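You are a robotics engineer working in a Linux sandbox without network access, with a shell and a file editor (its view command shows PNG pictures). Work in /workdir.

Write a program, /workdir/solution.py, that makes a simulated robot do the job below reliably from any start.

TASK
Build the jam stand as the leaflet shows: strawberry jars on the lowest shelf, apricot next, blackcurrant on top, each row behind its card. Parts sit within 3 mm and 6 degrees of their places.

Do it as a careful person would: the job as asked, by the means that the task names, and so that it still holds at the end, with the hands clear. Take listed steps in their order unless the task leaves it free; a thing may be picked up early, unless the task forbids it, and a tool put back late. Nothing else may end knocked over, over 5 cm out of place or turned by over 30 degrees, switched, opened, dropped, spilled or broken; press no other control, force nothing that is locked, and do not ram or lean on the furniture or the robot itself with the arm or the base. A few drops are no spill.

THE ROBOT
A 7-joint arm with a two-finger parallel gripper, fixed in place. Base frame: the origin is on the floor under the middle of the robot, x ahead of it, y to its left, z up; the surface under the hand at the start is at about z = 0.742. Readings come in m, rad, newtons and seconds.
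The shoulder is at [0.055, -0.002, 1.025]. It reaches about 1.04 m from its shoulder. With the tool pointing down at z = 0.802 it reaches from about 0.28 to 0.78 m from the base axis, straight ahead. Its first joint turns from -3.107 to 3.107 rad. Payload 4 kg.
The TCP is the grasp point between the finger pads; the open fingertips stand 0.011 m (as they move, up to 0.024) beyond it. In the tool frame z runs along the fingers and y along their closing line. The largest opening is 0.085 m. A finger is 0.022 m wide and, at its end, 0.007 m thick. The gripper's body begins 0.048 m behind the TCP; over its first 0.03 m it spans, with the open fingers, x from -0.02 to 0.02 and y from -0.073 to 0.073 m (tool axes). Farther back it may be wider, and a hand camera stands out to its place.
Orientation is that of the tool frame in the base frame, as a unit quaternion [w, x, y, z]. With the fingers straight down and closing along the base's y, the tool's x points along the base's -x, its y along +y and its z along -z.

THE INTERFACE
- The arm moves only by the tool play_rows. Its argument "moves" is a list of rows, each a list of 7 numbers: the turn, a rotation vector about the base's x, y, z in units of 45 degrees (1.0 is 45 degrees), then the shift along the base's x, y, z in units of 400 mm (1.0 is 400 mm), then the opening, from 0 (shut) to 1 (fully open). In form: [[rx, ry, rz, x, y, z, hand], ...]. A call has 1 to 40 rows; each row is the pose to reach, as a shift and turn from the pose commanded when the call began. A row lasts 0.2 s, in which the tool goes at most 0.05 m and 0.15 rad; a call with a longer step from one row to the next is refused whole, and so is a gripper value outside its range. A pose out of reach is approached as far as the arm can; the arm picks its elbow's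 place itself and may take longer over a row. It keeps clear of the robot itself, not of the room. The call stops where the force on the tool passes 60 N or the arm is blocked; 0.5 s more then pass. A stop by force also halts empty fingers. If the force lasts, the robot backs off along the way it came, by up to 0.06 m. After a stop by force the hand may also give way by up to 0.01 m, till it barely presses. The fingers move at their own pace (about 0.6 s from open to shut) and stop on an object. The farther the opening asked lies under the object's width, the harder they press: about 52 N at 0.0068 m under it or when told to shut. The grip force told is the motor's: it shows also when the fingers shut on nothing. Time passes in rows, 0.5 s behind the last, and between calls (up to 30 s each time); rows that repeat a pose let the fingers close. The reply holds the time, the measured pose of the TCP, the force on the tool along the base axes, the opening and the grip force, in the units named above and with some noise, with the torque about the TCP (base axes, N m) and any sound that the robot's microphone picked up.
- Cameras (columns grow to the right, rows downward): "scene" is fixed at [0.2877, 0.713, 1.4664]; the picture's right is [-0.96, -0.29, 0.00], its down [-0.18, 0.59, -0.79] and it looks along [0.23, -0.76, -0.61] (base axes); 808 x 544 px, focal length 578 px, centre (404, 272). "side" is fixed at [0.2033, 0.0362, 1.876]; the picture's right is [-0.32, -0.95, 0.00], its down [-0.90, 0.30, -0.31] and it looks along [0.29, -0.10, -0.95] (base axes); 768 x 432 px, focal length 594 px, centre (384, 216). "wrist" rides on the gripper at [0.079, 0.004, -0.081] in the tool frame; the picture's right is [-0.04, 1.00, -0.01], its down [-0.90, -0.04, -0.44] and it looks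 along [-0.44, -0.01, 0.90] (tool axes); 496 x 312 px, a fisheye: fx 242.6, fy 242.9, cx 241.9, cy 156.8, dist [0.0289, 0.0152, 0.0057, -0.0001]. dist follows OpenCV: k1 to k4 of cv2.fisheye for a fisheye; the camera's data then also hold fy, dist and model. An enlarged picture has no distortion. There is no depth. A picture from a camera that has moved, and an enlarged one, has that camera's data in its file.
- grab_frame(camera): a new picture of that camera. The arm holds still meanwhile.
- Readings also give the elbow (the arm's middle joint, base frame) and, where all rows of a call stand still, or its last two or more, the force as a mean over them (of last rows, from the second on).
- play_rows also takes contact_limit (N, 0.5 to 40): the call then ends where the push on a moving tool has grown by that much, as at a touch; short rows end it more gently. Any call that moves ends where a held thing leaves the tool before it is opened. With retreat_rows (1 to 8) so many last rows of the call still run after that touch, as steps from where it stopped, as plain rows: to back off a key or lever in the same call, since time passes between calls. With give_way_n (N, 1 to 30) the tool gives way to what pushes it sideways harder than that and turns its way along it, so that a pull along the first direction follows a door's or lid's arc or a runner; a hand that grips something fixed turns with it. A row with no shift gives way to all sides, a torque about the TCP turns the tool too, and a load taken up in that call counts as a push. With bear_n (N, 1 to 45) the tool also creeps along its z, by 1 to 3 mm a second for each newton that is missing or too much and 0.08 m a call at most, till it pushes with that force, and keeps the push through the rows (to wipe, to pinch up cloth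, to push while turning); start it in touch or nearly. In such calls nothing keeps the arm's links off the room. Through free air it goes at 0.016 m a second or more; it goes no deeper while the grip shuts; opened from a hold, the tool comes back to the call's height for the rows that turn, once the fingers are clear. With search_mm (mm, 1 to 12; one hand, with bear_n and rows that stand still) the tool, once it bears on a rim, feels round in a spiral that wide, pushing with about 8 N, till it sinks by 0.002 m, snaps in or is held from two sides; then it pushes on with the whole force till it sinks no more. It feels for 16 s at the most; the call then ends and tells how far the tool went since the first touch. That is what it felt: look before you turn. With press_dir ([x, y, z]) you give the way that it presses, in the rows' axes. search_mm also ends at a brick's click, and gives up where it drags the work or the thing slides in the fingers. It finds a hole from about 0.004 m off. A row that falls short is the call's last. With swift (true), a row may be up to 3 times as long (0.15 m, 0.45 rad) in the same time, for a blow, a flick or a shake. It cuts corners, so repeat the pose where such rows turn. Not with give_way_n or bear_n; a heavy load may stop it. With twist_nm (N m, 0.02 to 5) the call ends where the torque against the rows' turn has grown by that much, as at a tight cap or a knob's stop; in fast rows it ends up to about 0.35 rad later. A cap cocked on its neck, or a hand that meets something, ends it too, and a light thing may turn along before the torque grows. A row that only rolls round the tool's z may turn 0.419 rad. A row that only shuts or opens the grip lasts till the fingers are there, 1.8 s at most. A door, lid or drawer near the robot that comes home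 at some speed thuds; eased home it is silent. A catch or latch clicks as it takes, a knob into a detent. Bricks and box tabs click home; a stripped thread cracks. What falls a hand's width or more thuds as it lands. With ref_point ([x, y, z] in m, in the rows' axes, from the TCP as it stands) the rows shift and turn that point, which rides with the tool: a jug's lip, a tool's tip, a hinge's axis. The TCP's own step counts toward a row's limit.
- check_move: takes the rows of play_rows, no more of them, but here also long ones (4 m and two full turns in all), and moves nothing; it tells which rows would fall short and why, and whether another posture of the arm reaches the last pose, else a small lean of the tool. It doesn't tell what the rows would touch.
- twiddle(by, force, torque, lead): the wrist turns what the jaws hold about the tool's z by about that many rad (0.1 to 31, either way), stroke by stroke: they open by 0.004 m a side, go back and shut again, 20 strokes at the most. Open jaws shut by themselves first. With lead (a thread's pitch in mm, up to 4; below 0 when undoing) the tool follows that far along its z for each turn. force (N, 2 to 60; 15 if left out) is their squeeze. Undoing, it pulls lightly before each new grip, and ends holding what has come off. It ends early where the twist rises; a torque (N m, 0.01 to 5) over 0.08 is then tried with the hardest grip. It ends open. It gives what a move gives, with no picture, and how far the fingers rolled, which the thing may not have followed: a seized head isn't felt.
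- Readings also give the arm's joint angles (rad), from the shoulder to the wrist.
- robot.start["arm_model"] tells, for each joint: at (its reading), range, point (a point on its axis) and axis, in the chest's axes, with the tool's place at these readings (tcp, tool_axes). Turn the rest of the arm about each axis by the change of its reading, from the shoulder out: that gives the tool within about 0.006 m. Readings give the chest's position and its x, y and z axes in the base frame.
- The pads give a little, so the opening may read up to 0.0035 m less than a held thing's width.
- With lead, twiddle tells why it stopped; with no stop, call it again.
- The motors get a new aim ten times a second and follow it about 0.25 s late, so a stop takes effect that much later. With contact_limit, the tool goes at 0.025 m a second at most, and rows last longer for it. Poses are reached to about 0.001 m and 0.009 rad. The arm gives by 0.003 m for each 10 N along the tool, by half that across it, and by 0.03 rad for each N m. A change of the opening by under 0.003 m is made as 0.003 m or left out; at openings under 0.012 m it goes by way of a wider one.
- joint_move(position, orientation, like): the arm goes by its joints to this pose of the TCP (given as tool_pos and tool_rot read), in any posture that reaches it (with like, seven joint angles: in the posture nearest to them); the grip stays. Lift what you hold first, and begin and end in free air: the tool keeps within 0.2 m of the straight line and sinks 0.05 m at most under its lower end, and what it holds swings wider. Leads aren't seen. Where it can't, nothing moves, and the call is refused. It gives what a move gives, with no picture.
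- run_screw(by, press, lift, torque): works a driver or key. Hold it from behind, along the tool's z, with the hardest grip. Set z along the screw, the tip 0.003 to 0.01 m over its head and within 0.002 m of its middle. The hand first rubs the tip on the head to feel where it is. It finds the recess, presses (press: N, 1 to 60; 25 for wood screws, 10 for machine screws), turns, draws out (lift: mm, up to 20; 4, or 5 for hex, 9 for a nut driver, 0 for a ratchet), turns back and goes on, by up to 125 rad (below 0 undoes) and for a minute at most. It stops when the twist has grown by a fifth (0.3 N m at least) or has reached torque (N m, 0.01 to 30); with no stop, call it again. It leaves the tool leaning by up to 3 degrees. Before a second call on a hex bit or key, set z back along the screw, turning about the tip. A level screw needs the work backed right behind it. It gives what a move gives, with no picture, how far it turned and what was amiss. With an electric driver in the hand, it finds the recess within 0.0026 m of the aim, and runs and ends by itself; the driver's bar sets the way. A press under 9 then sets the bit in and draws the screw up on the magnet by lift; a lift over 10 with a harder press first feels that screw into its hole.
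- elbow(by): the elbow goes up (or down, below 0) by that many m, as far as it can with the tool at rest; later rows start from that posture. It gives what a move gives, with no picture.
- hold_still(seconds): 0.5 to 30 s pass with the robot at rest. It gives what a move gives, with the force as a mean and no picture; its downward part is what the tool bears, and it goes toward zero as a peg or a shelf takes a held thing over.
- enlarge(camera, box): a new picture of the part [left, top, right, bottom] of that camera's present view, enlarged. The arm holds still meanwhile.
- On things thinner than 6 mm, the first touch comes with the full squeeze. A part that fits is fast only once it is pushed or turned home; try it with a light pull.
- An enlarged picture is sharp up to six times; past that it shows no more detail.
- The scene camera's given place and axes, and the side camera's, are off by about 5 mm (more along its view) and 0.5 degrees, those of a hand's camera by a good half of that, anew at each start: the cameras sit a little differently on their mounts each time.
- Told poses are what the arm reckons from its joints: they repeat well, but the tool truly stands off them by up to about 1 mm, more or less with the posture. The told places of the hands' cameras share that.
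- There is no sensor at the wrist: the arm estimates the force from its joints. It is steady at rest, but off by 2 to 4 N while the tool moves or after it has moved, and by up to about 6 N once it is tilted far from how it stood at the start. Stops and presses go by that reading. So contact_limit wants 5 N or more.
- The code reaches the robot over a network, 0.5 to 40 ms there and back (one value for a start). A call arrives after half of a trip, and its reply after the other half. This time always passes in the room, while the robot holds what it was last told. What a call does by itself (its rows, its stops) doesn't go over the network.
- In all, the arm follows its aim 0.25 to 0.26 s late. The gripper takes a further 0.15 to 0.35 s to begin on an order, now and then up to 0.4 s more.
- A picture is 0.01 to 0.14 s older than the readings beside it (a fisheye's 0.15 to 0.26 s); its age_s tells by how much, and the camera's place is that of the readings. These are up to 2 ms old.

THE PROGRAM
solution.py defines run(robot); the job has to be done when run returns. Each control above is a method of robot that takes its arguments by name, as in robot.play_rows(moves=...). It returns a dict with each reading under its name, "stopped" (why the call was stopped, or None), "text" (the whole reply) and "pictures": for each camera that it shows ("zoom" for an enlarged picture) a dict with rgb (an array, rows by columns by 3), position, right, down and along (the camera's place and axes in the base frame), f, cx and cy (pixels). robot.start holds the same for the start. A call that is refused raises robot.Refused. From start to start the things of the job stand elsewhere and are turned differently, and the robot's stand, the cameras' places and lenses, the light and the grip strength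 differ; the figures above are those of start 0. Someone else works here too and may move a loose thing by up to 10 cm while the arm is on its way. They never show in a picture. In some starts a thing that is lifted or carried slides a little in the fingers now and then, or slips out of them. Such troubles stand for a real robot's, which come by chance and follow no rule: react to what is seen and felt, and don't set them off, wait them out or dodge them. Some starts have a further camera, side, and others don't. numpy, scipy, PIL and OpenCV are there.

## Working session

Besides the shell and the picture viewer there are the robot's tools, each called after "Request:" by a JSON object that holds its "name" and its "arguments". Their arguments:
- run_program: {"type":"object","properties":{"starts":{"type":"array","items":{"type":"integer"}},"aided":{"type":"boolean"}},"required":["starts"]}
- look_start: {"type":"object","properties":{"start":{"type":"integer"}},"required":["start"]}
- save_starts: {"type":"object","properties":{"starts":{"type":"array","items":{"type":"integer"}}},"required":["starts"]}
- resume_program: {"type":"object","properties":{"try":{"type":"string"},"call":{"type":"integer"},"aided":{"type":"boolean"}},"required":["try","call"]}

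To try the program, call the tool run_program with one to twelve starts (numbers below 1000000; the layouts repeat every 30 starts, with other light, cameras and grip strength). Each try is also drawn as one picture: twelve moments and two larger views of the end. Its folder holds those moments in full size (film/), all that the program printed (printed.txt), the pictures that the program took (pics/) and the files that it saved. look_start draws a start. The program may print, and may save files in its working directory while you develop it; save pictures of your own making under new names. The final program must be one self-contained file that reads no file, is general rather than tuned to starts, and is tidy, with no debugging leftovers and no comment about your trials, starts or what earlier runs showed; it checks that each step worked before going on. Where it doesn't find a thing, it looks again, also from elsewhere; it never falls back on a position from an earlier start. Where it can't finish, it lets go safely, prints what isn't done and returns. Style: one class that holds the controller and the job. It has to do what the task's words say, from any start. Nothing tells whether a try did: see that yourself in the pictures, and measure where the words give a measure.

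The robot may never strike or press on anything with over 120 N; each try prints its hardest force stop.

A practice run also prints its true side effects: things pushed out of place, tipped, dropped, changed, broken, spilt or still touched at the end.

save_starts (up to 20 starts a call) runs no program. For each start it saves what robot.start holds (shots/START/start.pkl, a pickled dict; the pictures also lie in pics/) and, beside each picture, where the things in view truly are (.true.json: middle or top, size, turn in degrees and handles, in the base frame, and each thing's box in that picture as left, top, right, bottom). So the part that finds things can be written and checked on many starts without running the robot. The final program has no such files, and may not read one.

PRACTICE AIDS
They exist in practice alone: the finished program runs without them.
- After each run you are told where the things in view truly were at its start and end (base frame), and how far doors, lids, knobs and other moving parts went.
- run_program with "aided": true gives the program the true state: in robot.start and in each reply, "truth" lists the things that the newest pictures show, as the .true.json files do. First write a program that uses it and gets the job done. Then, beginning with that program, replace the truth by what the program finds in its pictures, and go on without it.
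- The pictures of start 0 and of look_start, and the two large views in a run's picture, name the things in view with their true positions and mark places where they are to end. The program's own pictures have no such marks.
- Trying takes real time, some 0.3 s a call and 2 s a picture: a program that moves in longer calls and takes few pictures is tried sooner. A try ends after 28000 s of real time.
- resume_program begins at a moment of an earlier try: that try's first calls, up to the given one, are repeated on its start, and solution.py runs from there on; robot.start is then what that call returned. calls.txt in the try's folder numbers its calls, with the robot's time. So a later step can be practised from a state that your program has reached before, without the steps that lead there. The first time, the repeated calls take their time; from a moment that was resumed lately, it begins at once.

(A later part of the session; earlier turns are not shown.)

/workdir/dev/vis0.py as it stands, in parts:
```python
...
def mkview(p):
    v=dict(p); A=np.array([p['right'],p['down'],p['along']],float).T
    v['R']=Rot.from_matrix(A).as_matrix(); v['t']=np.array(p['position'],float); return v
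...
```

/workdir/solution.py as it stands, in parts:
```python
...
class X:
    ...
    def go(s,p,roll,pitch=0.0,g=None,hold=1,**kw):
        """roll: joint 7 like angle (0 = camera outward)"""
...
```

```bash
cd /workdir/dev && cat > t7.py <<'EOF'
from vis0 import *
for s in range(30):
    d=pickle.load(open(f'../shots/{s}/start.pkl','rb'));v=mkview(d['pictures']['scene'])
    P=v['t']+v['R'][:,2]*(.742-v['t'][2])/v['R'][2,2];a0=np.degrees(np.arctan2(P[1],P[0]-.06))
    az=[np.degrees(np.arctan2(t['centre'][1],t['centre'][0]-.06)) for t in json.load(open(f'../shots/{s}/pics/000_side.true.json'))['things']]
    print(s,round(a0),round(float(np.hypot(P[1],P[0]-.06)),2),round(min(az)-a0),round(max(az)-a0),end=' | ' if s%5<4 else '\n')
EOF
python3 t7.py
```

```text
0 -20 0.53 -38 50 | 1 11 0.59 -55 34 | 2 -24 0.44 -43 64 | 3 16 0.5 -37 48 | 4 54 0.5 -54 41
5 54 0.53 -42 40 | 6 54 0.61 -33 37 | 7 0 0.57 -47 49 | 8 -15 0.59 -50 41 | 9 63 0.52 -58 27
10 6 0.55 -51 49 | 11 -7 0.4 -49 39 | 12 51 0.57 -46 40 | 13 -5 0.47 -51 47 | 14 51 0.56 -42 41
15 31 0.49 -38 46 | 16 49 0.56 -42 42 | 17 1 0.41 -43 45 | 18 -5 0.52 -41 48 | 19 56 0.52 -48 29
20 46 0.63 -50 41 | 21 65 0.69 -47 37 | 22 4 0.61 -53 48 | 23 51 0.62 -41 40 | 24 7 0.33 -50 50
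25 31 0.52 -44 49 | 26 52 0.68 -48 27 | 27 40 0.52 -34 35 | 28 -1 0.41 -58 49 | 29 44 0.61 -33 41
```

```bash
cd /workdir/dev && cat > p1_geometry.py <<'EOF'
"""Builds the jam stand: sides, shelves, jars, cards, posts and sign, in the leaflet's order.

Every part is a small model of boxes and cylinders. The models are matched to the edges in the
hand camera's pictures, which gives the parts' places, the kit's size, the table's height and
the camera's true mount. The same models keep the hand clear of everything. Each part is
measured again in the hand, set in by feel, and looked at once more when the hand has let go.

Poses are 4 x 4 matrices in metres. Shapes are drawn in millimetres for a base 250 mm wide.
"""
import functools
import itertools
from types import SimpleNamespace

import cv2
import numpy as np
from scipy import fft, ndimage
from scipy.spatial.transform import Rotation

MM = 0.001
X, Y, Z = np.eye(3)


# ---------------------------------------------------------------------------------- poses

def shift(x=0.0, y=0.0, z=0.0):
    pose = np.eye(4)
    pose[:3, 3] = x, y, z
    return pose


def turn(rotvec):
    pose = np.eye(4)
    pose[:3, :3] = cv2.Rodrigues(np.asarray(rotvec, float))[0]
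    return pose


def motion(step):
    """The pose for three shifts followed by a rotation vector."""
    return shift(*step[:3]) @ turn(step[3:])


def inverse(pose):
    result = np.eye(4)
    result[:3, :3] = pose[:3, :3].T
    result[:3, 3] = -pose[:3, 3] @ pose[:3, :3]
    return result


def difference(start, end):
    """Shift and rotation vector from one pose to another, in their common axes."""
    spin = Rotation.from_matrix(end[:3, :3] @ start[:3, :3].T).as_rotvec()
    return np.r_[end[:3, 3] - start[:3, 3], spin]


def nudged(pose, step):
    """The pose shifted, and turned about its own origin, in the outer axes."""
    result = turn(step[3:]) @ pose
    result[:3, 3] = pose[:3, 3] + step[:3]
    return result


def apply(pose, points):
    return points @ pose[:3, :3].T + pose[:3, 3]


def unit(vectors):
    return vectors / (np.linalg.norm(vectors, axis=-1, keepdims=True) + 1e-12)


def wrap(angle):
    return (angle + np.pi) % (2 * np.pi) - np.pi


def heading(vector):
    return np.arctan2(vector[1], vector[0])


def swing(start, end):
    """The least rotation vector that takes one direction to another."""
    axis = np.cross(start, end)
    return unit(axis) * np.arctan2(np.linalg.norm(axis), start @ end)


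DOWN = turn(np.pi * Y)
HALF_TURN = turn(np.pi * Z)


# --------------------------------------------------------------------------------- shapes
# A shape has one row per block: round?, +1 solid or -1 hollow, middle, half sizes.

def box(x0, x1, y0, y1, z0, z1, fill=1):
    low, high = np.array([x0, y0, z0]) * MM, np.array([x1, y1, z1]) * MM
    return np.r_[0, fill, (low + high) / 2, abs(high - low) / 2]


def rod(x, y, radius, z0, z1, fill=1):
    return np.r_[1, box(x - radius, x + radius, y - radius, y + radius, z0, z1, fill)[1:]]


SHAPES = {
    "base": [box(-125, 125, -110, 110, 0, 18), box(-125, 125, 86, 110, 18, 32),
             *(box(x - 8.15, x + 8.15, -98.85, 82.85, 8, 18, -1) for x in (-103, 103)),
             *(rod(x, 98, 6.5, 8, 32, -1) for x in (-70, 70))],
    "side": [*(box(-7.35, 7.35, 60 * i - 90, 60 * i - 30, 0, 30 + 28 * i) for i in range(3)),
             *(rod(0, 60 * i - 60, 4, 30 + 28 * i, 41 + 28 * i) for i in range(3))],
    "shelf": [box(-118, 118, -29.1, 29.1, 0, 14), box(-28.7, 28.7, -25.1, -19.9, 3, 14, -1),
              *(rod(x, 0, 4.7, 0, 14, -1) for x in (-103, 103)),
              *(rod(x, 5.5, 21, 4.5, 14, -1) for x in (-62, 0, 62))],
    "jar": [rod(0, 0, 20, 0, 29), rod(0, 0, 19.7, 29, 39.8)],
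    "card": [box(-27.9, 27.9, -1.95, 1.95, 0, 28)],
    "post": [rod(0, 0, 6, 0, 170)],
    "sign": [box(-99.8, 99.8, -10.9, 10.9, 0, 42)],
    "rack": [box(-112.4, 112.4, -34, 34, 0, 22)],
}


def fingertip(opening):
    """How far the fingertips stand beyond the TCP; the fingers swing on 57.5 mm links."""
    return np.sqrt(0.0575 ** 2 - (opening / 2 - 0.0057) ** 2) - 0.0332
EOF
cat > p2_vision.py <<'EOF'
EOF
cat > p3_motion.py <<'EOF'


class JamStand:
    """The controller and the job."""

    FULL_OPENING = 0.085

    def __init__(self, robot):
        self.robot = robot
        self.read(robot.start)
        self.aim = self.tool.copy()
        self.grip = self.FULL_OPENING
        arm = robot.start["arm_model"]
        points = np.array([*arm["point"], arm["tcp"]]) + robot.start["chest position"]
        self.shoulder = np.r_[points[0, :2], points[1, 2]]
        self.links = np.linalg.norm(np.diff(points[1::2], axis=0), axis=1)
        self.table = 0.742

    # ------------------------------------------------------------------------- the arm

    def read(self, reply):
        w, x, y, z = reply["tool_rot"]
        self.tool = motion(np.r_[reply["tool_pos"], Rotation.from_quat([x, y, z, w]).as_rotvec()])
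        self.opening = reply["grip_width"]
        self.joints = np.array(reply["joint angles"])
        self.force = np.array(reply["contact_force"])
        self.stopped = reply["stopped"]

    def play(self, poses, **options):
        """Runs through the poses, one row each. True if nothing stopped the arm."""
        for first in range(0, len(poses), 40):
            batch = poses[first:first + 40]
            steps = [difference(self.aim, pose) for pose in batch]
            rows = [np.r_[s[3:] / (np.pi / 4), s[:3] / 0.4, self.grip / self.FULL_OPENING].tolist()
                    for s in steps]
            self.read(self.robot.play_rows(moves=rows, **options))
            error = difference(batch[-1], self.tool)
            near = np.linalg.norm(error[:3]) < 3 * MM and np.linalg.norm(error[3:]) < 0.02
            self.aim = batch[-1] if near and not self.stopped else self.tool.copy()
            if self.stopped:
                return False
        return True

    def posture(self, pose):
        """The arm at this pose with its elbow up: bearing, stretch, wrist bend and roll."""
        upper, fore, hand = self.links
        wrist = pose[:3, 3] - hand * pose[:3, 2] - self.shoulder
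        stretch = np.linalg.norm(wrist)
        across = unit(np.cross(Z, wrist))
        dip = np.arccos(np.clip((fore ** 2 + stretch ** 2 - upper ** 2) / (2 * fore * stretch), -1, 1))
        forearm = turn(across * dip)[:3, :3] @ unit(wrist)
        bend = swing(forearm, pose[:3, 2])
        roll = np.arctan2(-bend @ pose[:3, 0] * -1, -bend @ pose[:3, 1])
        return SimpleNamespace(bearing=heading(wrist), stretch=stretch,
                               bend=np.linalg.norm(bend), roll=roll)

    def polar(self, pose):
        """A pose as bearing, radius, height, two leans and roll about the robot's column."""
        offset = pose[:3, 3] - self.shoulder
        facing = turn(-heading(offset) * Z) @ pose
        lean = swing(-Z, facing[:3, 2])
        roll = heading((turn(-lean) @ facing)[:3, 0])
        joint = self.posture(pose).roll
        return np.r_[heading(offset), np.hypot(*offset[:2]), pose[2, 3], lean[:2],
                     joint + wrap(roll - joint)]

    def from_polar(self, bearing, radius, height, lean_x=0.0, lean_y=0.0, roll=0.0):
        return (shift(*self.shoulder[:2], height) @ turn(bearing * Z) @ shift(radius)
                @ turn([lean_x, lean_y, 0]) @ turn((roll + np.pi) * Z) @ DOWN)

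    def arc(self, stations):
        """Rows through polar stations, eased in and out."""
        dense = np.vstack([np.linspace(a, b, 12) for a, b in itertools.pairwise(stations)])
        poses = [self.from_polar(*station) for station in dense]
        steps = np.array([difference(a, b) for a, b in itertools.pairwise(poses)])
        cost = np.maximum(np.linalg.norm(steps[:, :3], axis=1) / 0.044,
                          np.linalg.norm(steps[:, 3:], axis=1) / 0.135)
        along = np.r_[0, np.cumsum(cost + 1e-9)]
        speed = np.r_[0.5, np.ones(int(along[-1])), 0.5, 0.15]
        marks = np.cumsum(speed) / speed.sum() * along[-1]
        return [self.from_polar(*(np.interp(mark, along, column) for column in dense.T))
                for mark in marks]
EOF
echo > p4_see.py; cat > p5_job.py <<'EOF'


def run(robot):
    JamStand(robot).build()
EOF
cat > hooks.py <<'EOF'


# ======================= development recorder (not part of the final program)
import pickle, traceback, time as _time
class Rec:
    def __init__(s, robot):
        s._r = robot; s.start = robot.start; s.Refused = robot.Refused; s.log = []; s.n = 0; s.t = 0; s._add('start', {}, robot.start)
    def _add(s, name, kw, r):
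        q = dict(r); q['pictures'] = {c: {**p, 'rgb': cv2.imencode('.png', p['rgb'], [cv2.IMWRITE_PNG_COMPRESSION, 1])[1] if KEEP else None} for c, p in r['pictures'].items()}
        s.t = r.get('time', s.t); s.truth = r.get('truth')
        s.log.append((name, kw, q))
    def __getattr__(s, name):
        def call(**kw):
            s.n += 1
            r = getattr(s._r, name)(**kw); s._add(name, kw, r); return r
        return call
KEEP = False
_run = run
def run(robot):
    global REC
    REC = Rec(robot)
    try: _run(REC)
    except Exception: print(traceback.format_exc())
    pickle.dump(REC.log, open('log.pkl', 'wb'))
EOF
cat > build.py <<'EOF'
import sys,os
os.chdir(os.path.dirname(os.path.abspath(__file__)))
s=''.join(open(f).read() for f in ['p1_geometry.py','p2_vision.py','p3_motion.py','p4_see.py','p5_job.py'])
open('sol.py','w').write(s)
if sys.argv[1:]!=['lib']:
    open('../solution.py','w').write(s+''.join(open(f).read() for f in sys.argv[1:]))
EOF
cat > job_survey.py <<'EOF'

def run(robot):
    j=JamStand(robot)
    c=robot.start['pictures']['scene']
    P=c['position']+c['along']*(j.table-c['position'][2])/c['along'][2]
    a0=heading(P-j.shoulder)
    here=j.polar(j.tool); sg=1 if here[0]<a0 else -1; ro=np.sign(here[5])
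    st=[(a0+sg*d,.40,1.08,0,0,ro*2.6) for d in(-.8,-.27,.27,.8)]+[(a0+sg*d,.62,1.08,0,-.3,-sg*d*.5) for d in(.7,.23,-.23,-.7)]
    for s in st:
        j.play(j.arc([j.polar(j.aim),s]))
        if j.stopped: print(j.stopped)
        robot.grab_frame(camera='wrist')
        robot.enlarge(camera='wrist',box=[92,0,404,312])
    robot.grab_frame(camera='scene')
EOF
python3 build.py job_survey.py hooks.py && python3 - <<'EOF'
import sol,pickle,numpy as np
from types import SimpleNamespace as N
for s in (0,4,11):
    d=pickle.load(open(f'../shots/{s}/start.pkl','rb'));j=sol.JamStand(N(start=d))
    print(j.joints,j.posture(j.tool),j.polar(j.tool).round(3),abs(j.from_polar(*j.polar(j.tool))-j.tool).max(),j.links,j.shoulder)
EOF
```

```text
[-1.129  0.344  0.     1.539  0.     1.258 -2.012] namespace(bearing=np.float64(-1.1252068195872758), stretch=np.float64(0.5330150273306172), bend=np.float64(1.2585690720166915), roll=np.float64(-2.0163858340025174)) [-1.125  0.441  1.015  0.    -0.    -2.016] 1.9262589993480598e-16 [0.42073589 0.31444869 0.30950003] [0.0597 0.     1.0248]
[ 8.810e-01  3.120e-01 -3.000e-03  1.653e+00  2.000e-03  1.178e+00
  2.257e+00] namespace(bearing=np.float64(0.8875661816479107), stretch=np.float64(0.5043204994717143), bend=np.float64(1.1775511473129567), roll=np.float64(2.2540264719418825)) [ 0.888  0.419  0.995 -0.    -0.     2.254] 2.3842417792610023e-16 [0.42075354 0.31440285 0.30950006] [6.0100e-02 1.0000e-04 1.0249e+00]
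[ 1.007  0.52   1.763  1.599 -0.51   1.641 -2.395] namespace(bearing=np.float64(-0.09603900417460508), stretch=np.float64(0.5255335033412057), bend=np.float64(1.4531786380689056), roll=np.float64(-3.0455536494151882)) [-0.096  0.362  1.096  0.    -0.    -3.046] 1.9565323518755907e-16 [0.42093117 0.31441204 0.30950016] [ 6.0100e-02 -2.0000e-04  1.0249e+00]
```

```bash
cd /workdir/dev && python3 - <<'EOF'
import pickle,numpy as np
for s in range(30):
    q=pickle.load(open(f'../shots/{s}/start.pkl','rb'))['joint angles']
    if abs(q[2])>.1 or abs(q[4])>.1: print(s,q)
EOF
sed -i 's/^    c=robot.start/    if abs(j.joints[2])>.5: j.read(robot.elbow(by=.4)); print(j.joints)\n    c=robot.start/' job_survey.py; python3 build.py job_survey.py hooks.py
```

```text
3 [0.106, 0.216, 0.38, 1.518, -0.08, 1.424, -2.862]
10 [-0.311, 0.48, 0.475, 1.363, -0.218, 1.349, -2.353]
11 [1.007, 0.52, 1.763, 1.599, -0.51, 1.641, -2.395]
12 [-0.787, 0.66, -1.588, 1.463, 0.661, 1.667, 2.409]
13 [0.75, 0.665, 1.454, 1.602, -0.663, 1.473, -2.393]
14 [0.14, 0.539, -0.576, 1.4, 0.295, 1.29, 2.41]
15 [-0.054, 0.143, 0.517, 1.524, -0.072, 1.492, -2.569]
16 [1.227, 0.278, 0.175, 1.37, -0.047, 1.497, 2.086]
17 [-0.543, 0.442, -1.119, 1.595, 0.405, 1.361, 2.519]
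18 [0.377, 0.333, 0.915, 1.625, -0.271, 1.316, -2.564]
20 [-0.419, 0.623, -0.944, 1.396, 0.503, 1.374, 2.613]
22 [-0.192, 0.237, 0.531, 1.426, -0.12, 1.51, -2.426]
23 [-0.667, 0.422, -1.108, 1.569, 0.382, 1.388, 2.665]
25 [-0.365, 0.417, -1.066, 1.562, 0.368, 1.382, 2.405]
28 [0.312, 0.517, 0.73, 1.454, -0.347, 1.304, -2.698]
29 [0.466, 0.478, -0.23, 1.309, 0.108, 1.368, 2.449]
```

Request:
{"name": "run_program", "arguments": {"starts": [2,3,8,11,12,14,17,20,21,23,25,27]}}

```text
start 2: the program ran to its end; ended at 19 s after 25 calls; force stops 0; side effects: none; picture: runs/008_start2/film.png
truly, at the start (base frame, m): jam stand base middle [0.502, -0.14, 0.754], turned 159.0 degrees; stepped side middle [0.245, -0.113, 0.789], turned 170.0 degrees; sign post middle [0.531, -0.343, 0.832], turned -14.0 degrees; stepped side middle [0.317, -0.102, 0.789], turned 161.0 degrees; sign post middle [0.535, -0.396, 0.832], turned -39.0 degrees; jar shelf middle [0.351, 0.242, 0.745], turned -98.0 degrees; flavour card middle [0.522, -0.524, 0.764], turned 95.0 degrees; strawberry jam jar middle [0.376, -0.505, 0.758], turned -91.0 degrees; strawberry jam jar middle [0.308, -0.435, 0.758], turned -82.0 degrees; strawberry jam jar middle [0.354, -0.359, 0.758], turned -158.0 degrees; jar shelf middle [0.418, 0.16, 0.745], turned -99.0 degrees; flavour card middle [0.516, -0.457, 0.764], turned 95.0 degrees; apricot jam jar middle [0.225, -0.393, 0.758], turned -64.0 degrees; apricot jam jar middle [0.25, -0.259, 0.758], turned -111.0 degrees; apricot jam jar middle [0.314, -0.285, 0.758], turned -83.0 degrees; jar shelf middle [0.539, 0.136, 0.745], turned -116.0 degrees
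truly, at the end (base frame, m): jam stand base middle [0.502, -0.14, 0.754], turned 159.0 degrees; stepped side middle [0.245, -0.113, 0.789], turned 170.0 degrees; sign post middle [0.531, -0.343, 0.832], turned -14.0 degrees; stepped side middle [0.317, -0.102, 0.789], turned 161.0 degrees; sign post middle [0.535, -0.396, 0.832], turned -39.0 degrees; jar shelf middle [0.351, 0.242, 0.745], turned -98.0 degrees; flavour card middle [0.522, -0.524, 0.764], turned 95.0 degrees; strawberry jam jar middle [0.376, -0.505, 0.758], turned -91.0 degrees; strawberry jam jar middle [0.308, -0.435, 0.758], turned -82.0 degrees; strawberry jam jar middle [0.354, -0.359, 0.758], turned -158.0 degrees; jar shelf middle [0.418, 0.16, 0.745], turned -99.0 degrees; flavour card middle [0.516, -0.457, 0.764], turned 95.0 degrees; apricot jam jar middle [0.225, -0.393, 0.758], turned -64.0 degrees; apricot jam jar middle [0.25, -0.259, 0.758], turned -111.0 degrees; apricot jam jar middle [0.314, -0.285, 0.758], turned -83.0 degrees; jar shelf middle [0.539, 0.136, 0.745], turned -116.0 degrees

start 3: the program ran to its end; ended at 20 s after 25 calls; force stops 0; side effects: none; picture: runs/008_start3/film.png
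truly, at the start (base frame, m): jam stand base middle [0.497, 0.185, 0.756], turned -57.0 degrees; stepped side middle [0.316, 0.083, 0.792], turned -148.0 degrees; sign post middle [0.717, 0.074, 0.835], turned -163.0 degrees; stepped side middle [0.361, 0.112, 0.792], turned -143.0 degrees; sign post middle [0.748, 0.031, 0.835], turned 165.0 degrees; jar shelf middle [0.2, 0.296, 0.746], turned -60.0 degrees; flavour card middle [0.823, -0.033, 0.766], turned -54.0 degrees; strawberry jam jar middle [0.547, -0.097, 0.76], turned -60.0 degrees; strawberry jam jar middle [0.705, -0.095, 0.76], turned -10.0 degrees; strawberry jam jar middle [0.633, -0.049, 0.76], turned -70.0 degrees; jar shelf middle [0.252, 0.382, 0.746], turned -54.0 degrees; flavour card middle [0.805, -0.089, 0.766], turned -54.0 degrees; apricot jam jar middle [0.458, -0.076, 0.76], turned -39.0 degrees; apricot jam jar middle [0.665, -0.222, 0.76], turned -48.0 degrees; apricot jam jar middle [0.571, -0.196, 0.76], turned 157.0 degrees; jar shelf middle [0.346, 0.438, 0.746], turned -45.0 degrees
truly, at the end (base frame, m): jam stand base middle [0.497, 0.185, 0.756], turned -57.0 degrees; stepped side middle [0.316, 0.083, 0.792], turned -148.0 degrees; sign post middle [0.717, 0.074, 0.835], turned -163.0 degrees; stepped side middle [0.361, 0.112, 0.792], turned -143.0 degrees; sign post middle [0.748, 0.031, 0.835], turned 165.0 degrees; jar shelf middle [0.2, 0.296, 0.746], turned -60.0 degrees; flavour card middle [0.823, -0.033, 0.766], turned -54.0 degrees; strawberry jam jar middle [0.547, -0.097, 0.76], turned -60.0 degrees; strawberry jam jar middle [0.705, -0.095, 0.76], turned -10.0 degrees; strawberry jam jar middle [0.633, -0.049, 0.76], turned -70.0 degrees; jar shelf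 middle [0.252, 0.382, 0.746], turned -54.0 degrees; flavour card middle [0.805, -0.089, 0.766], turned -54.0 degrees; apricot jam jar middle [0.458, -0.076, 0.76], turned -39.0 degrees; apricot jam jar middle [0.665, -0.222, 0.76], turned -48.0 degrees; apricot jam jar middle [0.571, -0.196, 0.76], turned 157.0 degrees; jar shelf middle [0.346, 0.438, 0.746], turned -45.0 degrees

start 8: the program ran to its end; ended at 19 s after 25 calls; force stops 0; side effects: none; picture: runs/008_start8/film.png
truly, at the start (base frame, m): jam stand base middle [0.587, -0.182, 0.746], turned -4.0 degrees; stepped side middle [0.316, -0.075, 0.779], turned 179.0 degrees; sign post middle [0.562, -0.355, 0.82], turned -180.0 degrees; stepped side middle [0.372, -0.127, 0.779], turned 169.0 degrees; sign post middle [0.563, -0.405, 0.82], turned -41.0 degrees; jar shelf middle [0.382, 0.155, 0.737], turned 80.0 degrees; flavour card middle [0.542, -0.526, 0.755], turned 91.0 degrees; strawberry jam jar middle [0.316, -0.344, 0.75], turned -114.0 degrees; strawberry jam jar middle [0.32, -0.461, 0.75], turned -62.0 degrees; strawberry jam jar middle [0.451, -0.392, 0.75], turned -102.0 degrees; jar shelf middle [0.479, 0.174, 0.737], turned -96.0 degrees; flavour card middle [0.585, -0.494, 0.755], turned 91.0 degrees; apricot jam jar middle [0.261, -0.425, 0.75], turned 47.0 degrees; apricot jam jar middle [0.407, -0.301, 0.75], turned -104.0 degrees; apricot jam jar middle [0.272, -0.23, 0.75], turned -116.0 degrees; jar shelf middle [0.561, 0.188, 0.737], turned -92.0 degrees
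truly, at the end (base frame, m): jam stand base middle [0.587, -0.182, 0.746], turned -4.0 degrees; stepped side middle [0.316, -0.075, 0.779], turned 179.0 degrees; sign post middle [0.562, -0.355, 0.82], turned -180.0 degrees; stepped side middle [0.372, -0.127, 0.779], turned 169.0 degrees; sign post middle [0.563, -0.405, 0.82], turned -41.0 degrees; jar shelf middle [0.382, 0.155, 0.737], turned 80.0 degrees; flavour card middle [0.542, -0.526, 0.755], turned 91.0 degrees; strawberry jam jar middle [0.316, -0.344, 0.75], turned -114.0 degrees; strawberry jam jar middle [0.32, -0.461, 0.75], turned -62.0 degrees; strawberry jam jar middle [0.451, -0.392, 0.75], turned -102.0 degrees; jar shelf middle [0.479, 0.174, 0.737], turned -96.0 degrees; flavour card middle [0.585, -0.494, 0.755], turned 91.0 degrees; apricot jam jar middle [0.261, -0.425, 0.75], turned 47.0 degrees; apricot jam jar middle [0.407, -0.301, 0.75], turned -104.0 degrees; apricot jam jar middle [0.272, -0.23, 0.75], turned -116.0 degrees; jar shelf middle [0.561, 0.188, 0.737], turned -92.0 degrees

start 11: the program ran to its end; ended at 24 s after 26 calls; force stops 0; side effects: none; picture: runs/008_start11/film.png
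truly, at the start (base frame, m): jam stand base middle [0.501, -0.119, 0.76], turned -88.0 degrees; stepped side middle [0.303, -0.119, 0.796], turned 180.0 degrees; sign post middle [0.632, -0.296, 0.84], turned -5.0 degrees; stepped side middle [0.352, -0.12, 0.796], turned 178.0 degrees; sign post middle [0.616, -0.348, 0.84], turned -27.0 degrees; jar shelf middle [0.301, 0.149, 0.75], turned -86.0 degrees; flavour card middle [0.553, -0.466, 0.769], turned 72.0 degrees; strawberry jam jar middle [0.484, -0.32, 0.764], turned -93.0 degrees; strawberry jam jar middle [0.413, -0.297, 0.764], turned -84.0 degrees; strawberry jam jar middle [0.298, -0.355, 0.764], turned -47.0 degrees; jar shelf middle [0.402, 0.179, 0.75], turned -88.0 degrees; flavour card middle [0.609, -0.447, 0.769], turned 72.0 degrees; apricot jam jar middle [0.39, -0.371, 0.764], turned -64.0 degrees; apricot jam jar middle [0.499, -0.443, 0.764], turned -122.0 degrees; apricot jam jar middle [0.413, -0.457, 0.764], turned -55.0 degrees; jar shelf middle [0.485, 0.178, 0.75], turned -87.0 degrees
truly, at the end (base frame, m): jam stand base middle [0.501, -0.119, 0.76], turned -88.0 degrees; stepped side middle [0.303, -0.119, 0.796], turned 180.0 degrees; sign post middle [0.632, -0.296, 0.84], turned -5.0 degrees; stepped side middle [0.352, -0.12, 0.796], turned 178.0 degrees; sign post middle [0.616, -0.348, 0.84], turned -27.0 degrees; jar shelf middle [0.301, 0.149, 0.75], turned -86.0 degrees; flavour card middle [0.553, -0.466, 0.769], turned 72.0 degrees; strawberry jam jar middle [0.484, -0.32, 0.764], turned -93.0 degrees; strawberry jam jar middle [0.413, -0.297, 0.764], turned -84.0 degrees; strawberry jam jar middle [0.298, -0.355, 0.764], turned -47.0 degrees; jar shelf middle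 [0.402, 0.179, 0.75], turned -88.0 degrees; flavour card middle [0.609, -0.447, 0.769], turned 72.0 degrees; apricot jam jar middle [0.39, -0.371, 0.764], turned -64.0 degrees; apricot jam jar middle [0.499, -0.443, 0.764], turned -122.0 degrees; apricot jam jar middle [0.413, -0.457, 0.764], turned -55.0 degrees; jar shelf middle [0.485, 0.178, 0.75], turned -87.0 degrees
[ 0.424  0.119  0.604  1.587 -0.068  1.456 -2.957]

start 12: the program ran to its end; ended at 23 s after 26 calls; force stops 0; side effects: none; picture: runs/008_start12/film.png
truly, at the start (base frame, m): jam stand base middle [0.366, 0.396, 0.748], turned 47.0 degrees; stepped side middle [0.211, 0.25, 0.784], turned -134.0 degrees; sign post middle [0.543, 0.316, 0.828], turned -13.0 degrees; stepped side middle [0.253, 0.306, 0.784], turned -132.0 degrees; sign post middle [0.589, 0.289, 0.828], turned -56.0 degrees; jar shelf middle [0.055, 0.457, 0.739], turned 142.0 degrees; flavour card middle [0.629, 0.237, 0.758], turned 149.0 degrees; strawberry jam jar middle [0.483, 0.26, 0.753], turned -109.0 degrees; strawberry jam jar middle [0.538, 0.083, 0.753], turned 76.0 degrees; strawberry jam jar middle [0.493, 0.144, 0.753], turned -86.0 degrees; jar shelf middle [0.081, 0.543, 0.739], turned -42.0 degrees; flavour card middle [0.683, 0.26, 0.758], turned -30.0 degrees; apricot jam jar middle [0.539, 0.198, 0.753], turned -28.0 degrees; apricot jam jar middle [0.484, 0.032, 0.753], turned -52.0 degrees; apricot jam jar middle [0.589, 0.141, 0.753], turned -37.0 degrees; jar shelf middle [0.101, 0.633, 0.739], turned -40.0 degrees
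truly, at the end (base frame, m): jam stand base middle [0.366, 0.396, 0.748], turned 47.0 degrees; stepped side middle [0.211, 0.25, 0.784], turned -134.0 degrees; sign post middle [0.543, 0.316, 0.828], turned -13.0 degrees; stepped side middle [0.253, 0.306, 0.784], turned -132.0 degrees; sign post middle [0.589, 0.289, 0.828], turned -56.0 degrees; jar shelf middle [0.055, 0.457, 0.739], turned 142.0 degrees; flavour card middle [0.629, 0.237, 0.758], turned 149.0 degrees; strawberry jam jar middle [0.483, 0.26, 0.753], turned -109.0 degrees; strawberry jam jar middle [0.538, 0.083, 0.753], turned 76.0 degrees; strawberry jam jar middle [0.493, 0.144, 0.753], turned -86.0 degrees; jar shelf middle [0.081, 0.543, 0.739], turned -42.0 degrees; flavour card middle [0.683, 0.26, 0.758], turned -30.0 degrees; apricot jam jar middle [0.539, 0.198, 0.753], turned -28.0 degrees; apricot jam jar middle [0.484, 0.032, 0.753], turned -52.0 degrees; apricot jam jar middle [0.589, 0.141, 0.753], turned -37.0 degrees; jar shelf middle [0.101, 0.633, 0.739], turned -40.0 degrees
[-0.567  0.318 -0.873  1.468  0.241  1.468  2.836]

start 14: the program ran to its end; ended at 22 s after 26 calls; force stops 0; side effects: none; picture: runs/008_start14/film.png
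truly, at the start (base frame, m): jam stand base middle [0.403, 0.504, 0.755], turned 69.0 degrees; stepped side middle [0.279, 0.248, 0.786], turned -119.0 degrees; sign post middle [0.661, 0.515, 0.825], turned 72.0 degrees; stepped side middle [0.265, 0.359, 0.786], turned -117.0 degrees; sign post middle [0.674, 0.469, 0.825], turned -130.0 degrees; jar shelf middle [0.044, 0.418, 0.746], turned -34.0 degrees; flavour card middle [0.685, 0.353, 0.763], turned 106.0 degrees; strawberry jam jar middle [0.477, 0.294, 0.759], turned 67.0 degrees; strawberry jam jar middle [0.429, 0.193, 0.759], turned 10.0 degrees; strawberry jam jar middle [0.598, 0.277, 0.759], turned 68.0 degrees; jar shelf middle [0.098, 0.523, 0.746], turned -13.0 degrees; flavour card middle [0.668, 0.412, 0.763], turned 106.0 degrees; apricot jam jar middle [0.538, 0.199, 0.759], turned -13.0 degrees; apricot jam jar middle [0.598, 0.086, 0.759], turned -34.0 degrees; apricot jam jar middle [0.673, 0.136, 0.759], turned -48.0 degrees; jar shelf middle [0.115, 0.613, 0.746], turned -21.0 degrees
truly, at the end (base frame, m): jam stand base middle [0.403, 0.504, 0.755], turned 69.0 degrees; stepped side middle [0.279, 0.248, 0.786], turned -119.0 degrees; sign post middle [0.661, 0.515, 0.825], turned 72.0 degrees; stepped side middle [0.265, 0.359, 0.786], turned -117.0 degrees; sign post middle [0.674, 0.469, 0.825], turned -130.0 degrees; jar shelf middle [0.044, 0.418, 0.746], turned -34.0 degrees; flavour card middle [0.685, 0.353, 0.763], turned 106.0 degrees; strawberry jam jar middle [0.477, 0.294, 0.759], turned 67.0 degrees; strawberry jam jar middle [0.429, 0.193, 0.759], turned 10.0 degrees; strawberry jam jar middle [0.598, 0.277, 0.759], turned 68.0 degrees; jar shelf middle [0.098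, 0.523, 0.746], turned -13.0 degrees; flavour card middle [0.668, 0.412, 0.763], turned 106.0 degrees; apricot jam jar middle [0.538, 0.199, 0.759], turned -13.0 degrees; apricot jam jar middle [0.598, 0.086, 0.759], turned -34.0 degrees; apricot jam jar middle [0.673, 0.136, 0.759], turned -48.0 degrees; jar shelf middle [0.115, 0.613, 0.746], turned -21.0 degrees
[ 0.246  0.504 -0.389  1.405  0.192  1.271  2.494]

start 17: the program ran to its end; ended at 22 s after 26 calls; force stops 0; side effects: none; picture: runs/008_start17/film.png
truly, at the start (base frame, m): jam stand base middle [0.547, -0.008, 0.755], turned -85.0 degrees; stepped side middle [0.343, -0.09, 0.79], turned -158.0 degrees; sign post middle [0.72, -0.177, 0.834], turned -153.0 degrees; stepped side middle [0.405, -0.052, 0.79], turned -176.0 degrees; sign post middle [0.729, -0.229, 0.834], turned 119.0 degrees; jar shelf middle [0.294, 0.242, 0.745], turned -76.0 degrees; flavour card middle [0.729, -0.361, 0.764], turned 100.0 degrees; strawberry jam jar middle [0.603, -0.238, 0.759], turned -155.0 degrees; strawberry jam jar middle [0.508, -0.201, 0.759], turned 170.0 degrees; strawberry jam jar middle [0.4, -0.24, 0.759], turned -83.0 degrees; jar shelf middle [0.383, 0.264, 0.745], turned -81.0 degrees; flavour card middle [0.717, -0.293, 0.764], turned 100.0 degrees; apricot jam jar middle [0.486, -0.302, 0.759], turned -64.0 degrees; apricot jam jar middle [0.397, -0.308, 0.759], turned -25.0 degrees; apricot jam jar middle [0.621, -0.364, 0.759], turned -97.0 degrees; jar shelf middle [0.494, 0.286, 0.745], turned -84.0 degrees
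truly, at the end (base frame, m): jam stand base middle [0.547, -0.008, 0.755], turned -85.0 degrees; stepped side middle [0.343, -0.09, 0.79], turned -158.0 degrees; sign post middle [0.72, -0.177, 0.834], turned -153.0 degrees; stepped side middle [0.405, -0.052, 0.79], turned -176.0 degrees; sign post middle [0.729, -0.229, 0.834], turned 119.0 degrees; jar shelf middle [0.294, 0.242, 0.745], turned -76.0 degrees; flavour card middle [0.729, -0.361, 0.764], turned 100.0 degrees; strawberry jam jar middle [0.603, -0.238, 0.759], turned -155.0 degrees; strawberry jam jar middle [0.508, -0.201, 0.759], turned 170.0 degrees; strawberry jam jar middle [0.4, -0.24, 0.759], turned -83.0 degrees; jar shelf middle [0.383, 0.264, 0.745], turned -81.0 degrees; flavour card middle [0.717, -0.293, 0.764], turned 100.0 degrees; apricot jam jar middle [0.486, -0.302, 0.759], turned -64.0 degrees; apricot jam jar middle [0.397, -0.308, 0.759], turned -25.0 degrees; apricot jam jar middle [0.621, -0.364, 0.759], turned -97.0 degrees; jar shelf middle [0.494, 0.286, 0.745], turned -84.0 degrees
[ 0.009  0.253 -0.267  1.613  0.068  1.285  2.855]

start 20: the program ran to its end; ended at 22 s after 26 calls; force stops 0; side effects: none; picture: runs/008_start20/film.png
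truly, at the start (base frame, m): jam stand base middle [0.477, 0.382, 0.763], turned -142.0 degrees; stepped side middle [0.266, 0.195, 0.796], turned -141.0 degrees; sign post middle [0.638, 0.314, 0.837], turned -83.0 degrees; stepped side middle [0.295, 0.261, 0.796], turned -116.0 degrees; sign post middle [0.666, 0.272, 0.837], turned 129.0 degrees; jar shelf middle [0.079, 0.42, 0.754], turned -46.0 degrees; flavour card middle [0.68, 0.213, 0.772], turned 124.0 degrees; strawberry jam jar middle [0.474, 0.162, 0.767], turned -54.0 degrees; strawberry jam jar middle [0.519, -0.035, 0.767], turned -59.0 degrees; strawberry jam jar middle [0.518, 0.098, 0.767], turned -49.0 degrees; jar shelf middle [0.13, 0.504, 0.754], turned -39.0 degrees; flavour card middle [0.734, 0.211, 0.772], turned 124.0 degrees; apricot jam jar middle [0.375, 0.125, 0.767], turned -35.0 degrees; apricot jam jar middle [0.556, 0.169, 0.767], turned -85.0 degrees; apricot jam jar middle [0.647, 0.099, 0.767], turned -79.0 degrees; jar shelf middle [0.268, 0.613, 0.754], turned -37.0 degrees
truly, at the end (base frame, m): jam stand base middle [0.477, 0.382, 0.763], turned -142.0 degrees; stepped side middle [0.266, 0.195, 0.796], turned -141.0 degrees; sign post middle [0.638, 0.314, 0.837], turned -83.0 degrees; stepped side middle [0.295, 0.261, 0.796], turned -116.0 degrees; sign post middle [0.666, 0.272, 0.837], turned 129.0 degrees; jar shelf middle [0.079, 0.42, 0.754], turned -46.0 degrees; flavour card middle [0.68, 0.213, 0.772], turned 124.0 degrees; strawberry jam jar middle [0.474, 0.162, 0.767], turned -54.0 degrees; strawberry jam jar middle [0.519, -0.035, 0.767], turned -59.0 degrees; strawberry jam jar middle [0.518, 0.098, 0.767], turned -49.0 degrees; jar shelf middle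 [0.13, 0.504, 0.754], turned -39.0 degrees; flavour card middle [0.734, 0.211, 0.772], turned 124.0 degrees; apricot jam jar middle [0.375, 0.125, 0.767], turned -35.0 degrees; apricot jam jar middle [0.556, 0.169, 0.767], turned -85.0 degrees; apricot jam jar middle [0.647, 0.099, 0.767], turned -79.0 degrees; jar shelf middle [0.268, 0.613, 0.754], turned -37.0 degrees
[-0.195  0.501 -0.499  1.407  0.241  1.293  2.826]

start 21: the program ran to its end; ended at 21 s after 25 calls; force stops 0; side effects: none; picture: runs/008_start21/film.png
truly, at the start (base frame, m): jam stand base middle [0.434, 0.612, 0.758], turned 57.0 degrees; stepped side middle [0.257, 0.326, 0.79], turned -122.0 degrees; sign post middle [0.539, 0.433, 0.828], turned 163.0 degrees; stepped side middle [0.186, 0.41, 0.79], turned -107.0 degrees; sign post middle [0.579, 0.409, 0.828], turned 71.0 degrees; jar shelf middle [-0.062, 0.559, 0.75], turned 139.0 degrees; flavour card middle [0.615, 0.364, 0.767], turned 150.0 degrees; strawberry jam jar middle [0.339, 0.427, 0.762], turned -59.0 degrees; strawberry jam jar middle [0.617, 0.294, 0.762], turned -58.0 degrees; strawberry jam jar middle [0.359, 0.244, 0.762], turned 21.0 degrees; jar shelf middle [0.08, 0.586, 0.75], turned -20.0 degrees; flavour card middle [0.662, 0.385, 0.767], turned 150.0 degrees; apricot jam jar middle [0.577, 0.176, 0.762], turned -8.0 degrees; apricot jam jar middle [0.533, 0.223, 0.762], turned -49.0 degrees; apricot jam jar middle [0.412, 0.301, 0.762], turned 156.0 degrees; jar shelf middle [0.083, 0.69, 0.75], turned -33.0 degrees
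truly, at the end (base frame, m): jam stand base middle [0.434, 0.612, 0.758], turned 57.0 degrees; stepped side middle [0.257, 0.326, 0.79], turned -122.0 degrees; sign post middle [0.539, 0.433, 0.828], turned 163.0 degrees; stepped side middle [0.186, 0.41, 0.79], turned -107.0 degrees; sign post middle [0.579, 0.409, 0.828], turned 71.0 degrees; jar shelf middle [-0.062, 0.559, 0.75], turned 139.0 degrees; flavour card middle [0.615, 0.364, 0.767], turned 150.0 degrees; strawberry jam jar middle [0.339, 0.427, 0.762], turned -59.0 degrees; strawberry jam jar middle [0.617, 0.294, 0.762], turned -58.0 degrees; strawberry jam jar middle [0.359, 0.244, 0.762], turned 21.0 degrees; jar shelf middle [0.08, 0.586, 0.75], turned -20.0 degrees; flavour card middle [0.662, 0.385, 0.767], turned 150.0 degrees; apricot jam jar middle [0.577, 0.176, 0.762], turned -8.0 degrees; apricot jam jar middle [0.533, 0.223, 0.762], turned -49.0 degrees; apricot jam jar middle [0.412, 0.301, 0.762], turned 156.0 degrees; jar shelf middle [0.083, 0.69, 0.75], turned -33.0 degrees

start 23: the program ran to its end; ended at 22 s after 26 calls; force stops 0; side effects: none; picture: runs/008_start23/film.png
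truly, at the start (base frame, m): jam stand base middle [0.38, 0.389, 0.759], turned -38.0 degrees; stepped side middle [0.271, 0.225, 0.795], turned -136.0 degrees; sign post middle [0.629, 0.386, 0.839], turned -150.0 degrees; stepped side middle [0.28, 0.284, 0.795], turned -128.0 degrees; sign post middle [0.666, 0.347, 0.839], turned -29.0 degrees; jar shelf middle [0.051, 0.407, 0.75], turned -39.0 degrees; flavour card middle [0.691, 0.286, 0.769], turned 133.0 degrees; strawberry jam jar middle [0.409, 0.139, 0.764], turned 57.0 degrees; strawberry jam jar middle [0.466, 0.088, 0.764], turned -30.0 degrees; strawberry jam jar middle [0.572, 0.249, 0.764], turned -38.0 degrees; jar shelf middle [0.085, 0.51, 0.75], turned -49.0 degrees; flavour card middle [0.738, 0.236, 0.769], turned -47.0 degrees; apricot jam jar middle [0.602, 0.1, 0.764], turned -26.0 degrees; apricot jam jar middle [0.504, 0.257, 0.764], turned -49.0 degrees; apricot jam jar middle [0.674, 0.181, 0.764], turned -126.0 degrees; jar shelf middle [0.171, 0.592, 0.75], turned 130.0 degrees
truly, at the end (base frame, m): jam stand base middle [0.38, 0.389, 0.759], turned -38.0 degrees; stepped side middle [0.271, 0.225, 0.795], turned -136.0 degrees; sign post middle [0.629, 0.386, 0.839], turned -150.0 degrees; stepped side middle [0.28, 0.284, 0.795], turned -128.0 degrees; sign post middle [0.666, 0.347, 0.839], turned -29.0 degrees; jar shelf middle [0.051, 0.407, 0.75], turned -39.0 degrees; flavour card middle [0.691, 0.286, 0.769], turned 133.0 degrees; strawberry jam jar middle [0.409, 0.139, 0.764], turned 57.0 degrees; strawberry jam jar middle [0.466, 0.088, 0.764], turned -30.0 degrees; strawberry jam jar middle [0.572, 0.249, 0.764], turned -38.0 degrees; jar shelf middle [0.085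, 0.51, 0.75], turned -49.0 degrees; flavour card middle [0.738, 0.236, 0.769], turned -47.0 degrees; apricot jam jar middle [0.602, 0.1, 0.764], turned -26.0 degrees; apricot jam jar middle [0.504, 0.257, 0.764], turned -49.0 degrees; apricot jam jar middle [0.674, 0.181, 0.764], turned -126.0 degrees; jar shelf middle [0.171, 0.592, 0.75], turned 130.0 degrees
[-0.44   0.304 -0.71   1.576  0.202  1.337  2.847]

start 25: the program ran to its end; ended at 22 s after 26 calls; force stops 0; side effects: none; picture: runs/008_start25/film.png
truly, at the start (base frame, m): jam stand base middle [0.478, 0.306, 0.762], turned -52.0 degrees; stepped side middle [0.278, 0.197, 0.797], turned -153.0 degrees; sign post middle [0.696, 0.253, 0.841], turned 41.0 degrees; stepped side middle [0.348, 0.184, 0.797], turned -151.0 degrees; sign post middle [0.72, 0.205, 0.841], turned 127.0 degrees; jar shelf middle [0.146, 0.462, 0.753], turned -60.0 degrees; flavour card middle [0.726, 0.14, 0.772], turned -63.0 degrees; strawberry jam jar middle [0.497, -0.102, 0.766], turned -64.0 degrees; strawberry jam jar middle [0.473, -0.029, 0.766], turned -35.0 degrees; strawberry jam jar middle [0.568, -0.063, 0.766], turned -66.0 degrees; jar shelf middle [0.236, 0.471, 0.753], turned -59.0 degrees; flavour card middle [0.757, 0.08, 0.772], turned -63.0 degrees; apricot jam jar middle [0.408, 0.041, 0.766], turned -59.0 degrees; apricot jam jar middle [0.47, 0.059, 0.766], turned 113.0 degrees; apricot jam jar middle [0.712, -0.002, 0.766], turned 37.0 degrees; jar shelf middle [0.307, 0.535, 0.753], turned -59.0 degrees
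truly, at the end (base frame, m): jam stand base middle [0.478, 0.306, 0.762], turned -52.0 degrees; stepped side middle [0.278, 0.197, 0.797], turned -153.0 degrees; sign post middle [0.696, 0.253, 0.841], turned 41.0 degrees; stepped side middle [0.348, 0.184, 0.797], turned -151.0 degrees; sign post middle [0.72, 0.205, 0.841], turned 127.0 degrees; jar shelf middle [0.146, 0.462, 0.753], turned -60.0 degrees; flavour card middle [0.726, 0.14, 0.772], turned -63.0 degrees; strawberry jam jar middle [0.497, -0.102, 0.766], turned -64.0 degrees; strawberry jam jar middle [0.473, -0.029, 0.766], turned -35.0 degrees; strawberry jam jar middle [0.568, -0.063, 0.766], turned -66.0 degrees; jar shelf middle [0.236, 0.471, 0.753], turned -59.0 degrees; flavour card middle [0.757, 0.08, 0.772], turned -63.0 degrees; apricot jam jar middle [0.408, 0.041, 0.766], turned -59.0 degrees; apricot jam jar middle [0.47, 0.059, 0.766], turned 113.0 degrees; apricot jam jar middle [0.712, -0.002, 0.766], turned 37.0 degrees; jar shelf middle [0.307, 0.535, 0.753], turned -59.0 degrees
[-0.131  0.305 -0.667  1.567  0.192  1.337  2.581]

start 27: the program ran to its end; ended at 20 s after 25 calls; force stops 0; side effects: none; picture: runs/008_start27/film.png
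truly, at the start (base frame, m): jam stand base middle [0.464, 0.323, 0.753], turned 148.0 degrees; stepped side middle [0.331, 0.156, 0.786], turned -133.0 degrees; sign post middle [0.649, 0.263, 0.826], turned -47.0 degrees; stepped side middle [0.371, 0.173, 0.786], turned -135.0 degrees; sign post middle [0.68, 0.224, 0.826], turned -53.0 degrees; jar shelf middle [0.149, 0.335, 0.744], turned -46.0 degrees; flavour card middle [0.752, 0.169, 0.762], turned 129.0 degrees; strawberry jam jar middle [0.593, 0.062, 0.757], turned -61.0 degrees; strawberry jam jar middle [0.517, 0.105, 0.757], turned -9.0 degrees; strawberry jam jar middle [0.686, 0.065, 0.757], turned -42.0 degrees; jar shelf middle [0.179, 0.443, 0.744], turned -37.0 degrees; flavour card middle [0.737, 0.117, 0.762], turned 129.0 degrees; apricot jam jar middle [0.452, 0.046, 0.757], turned -121.0 degrees; apricot jam jar middle [0.575, 0.171, 0.757], turned -78.0 degrees; apricot jam jar middle [0.649, 0.108, 0.757], turned -52.0 degrees; jar shelf middle [0.249, 0.508, 0.744], turned -41.0 degrees
truly, at the end (base frame, m): jam stand base middle [0.464, 0.323, 0.753], turned 148.0 degrees; stepped side middle [0.331, 0.156, 0.786], turned -133.0 degrees; sign post middle [0.649, 0.263, 0.826], turned -47.0 degrees; stepped side middle [0.371, 0.173, 0.786], turned -135.0 degrees; sign post middle [0.68, 0.224, 0.826], turned -53.0 degrees; jar shelf middle [0.149, 0.335, 0.744], turned -46.0 degrees; flavour card middle [0.752, 0.169, 0.762], turned 129.0 degrees; strawberry jam jar middle [0.593, 0.062, 0.757], turned -61.0 degrees; strawberry jam jar middle [0.517, 0.105, 0.757], turned -9.0 degrees; strawberry jam jar middle [0.686, 0.065, 0.757], turned -42.0 degrees; jar shelf middle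 [0.179, 0.443, 0.744], turned -37.0 degrees; flavour card middle [0.737, 0.117, 0.762], turned 129.0 degrees; apricot jam jar middle [0.452, 0.046, 0.757], turned -121.0 degrees; apricot jam jar middle [0.575, 0.171, 0.757], turned -78.0 degrees; apricot jam jar middle [0.649, 0.108, 0.757], turned -52.0 degrees; jar shelf middle [0.249, 0.508, 0.744], turned -41.0 degrees
```

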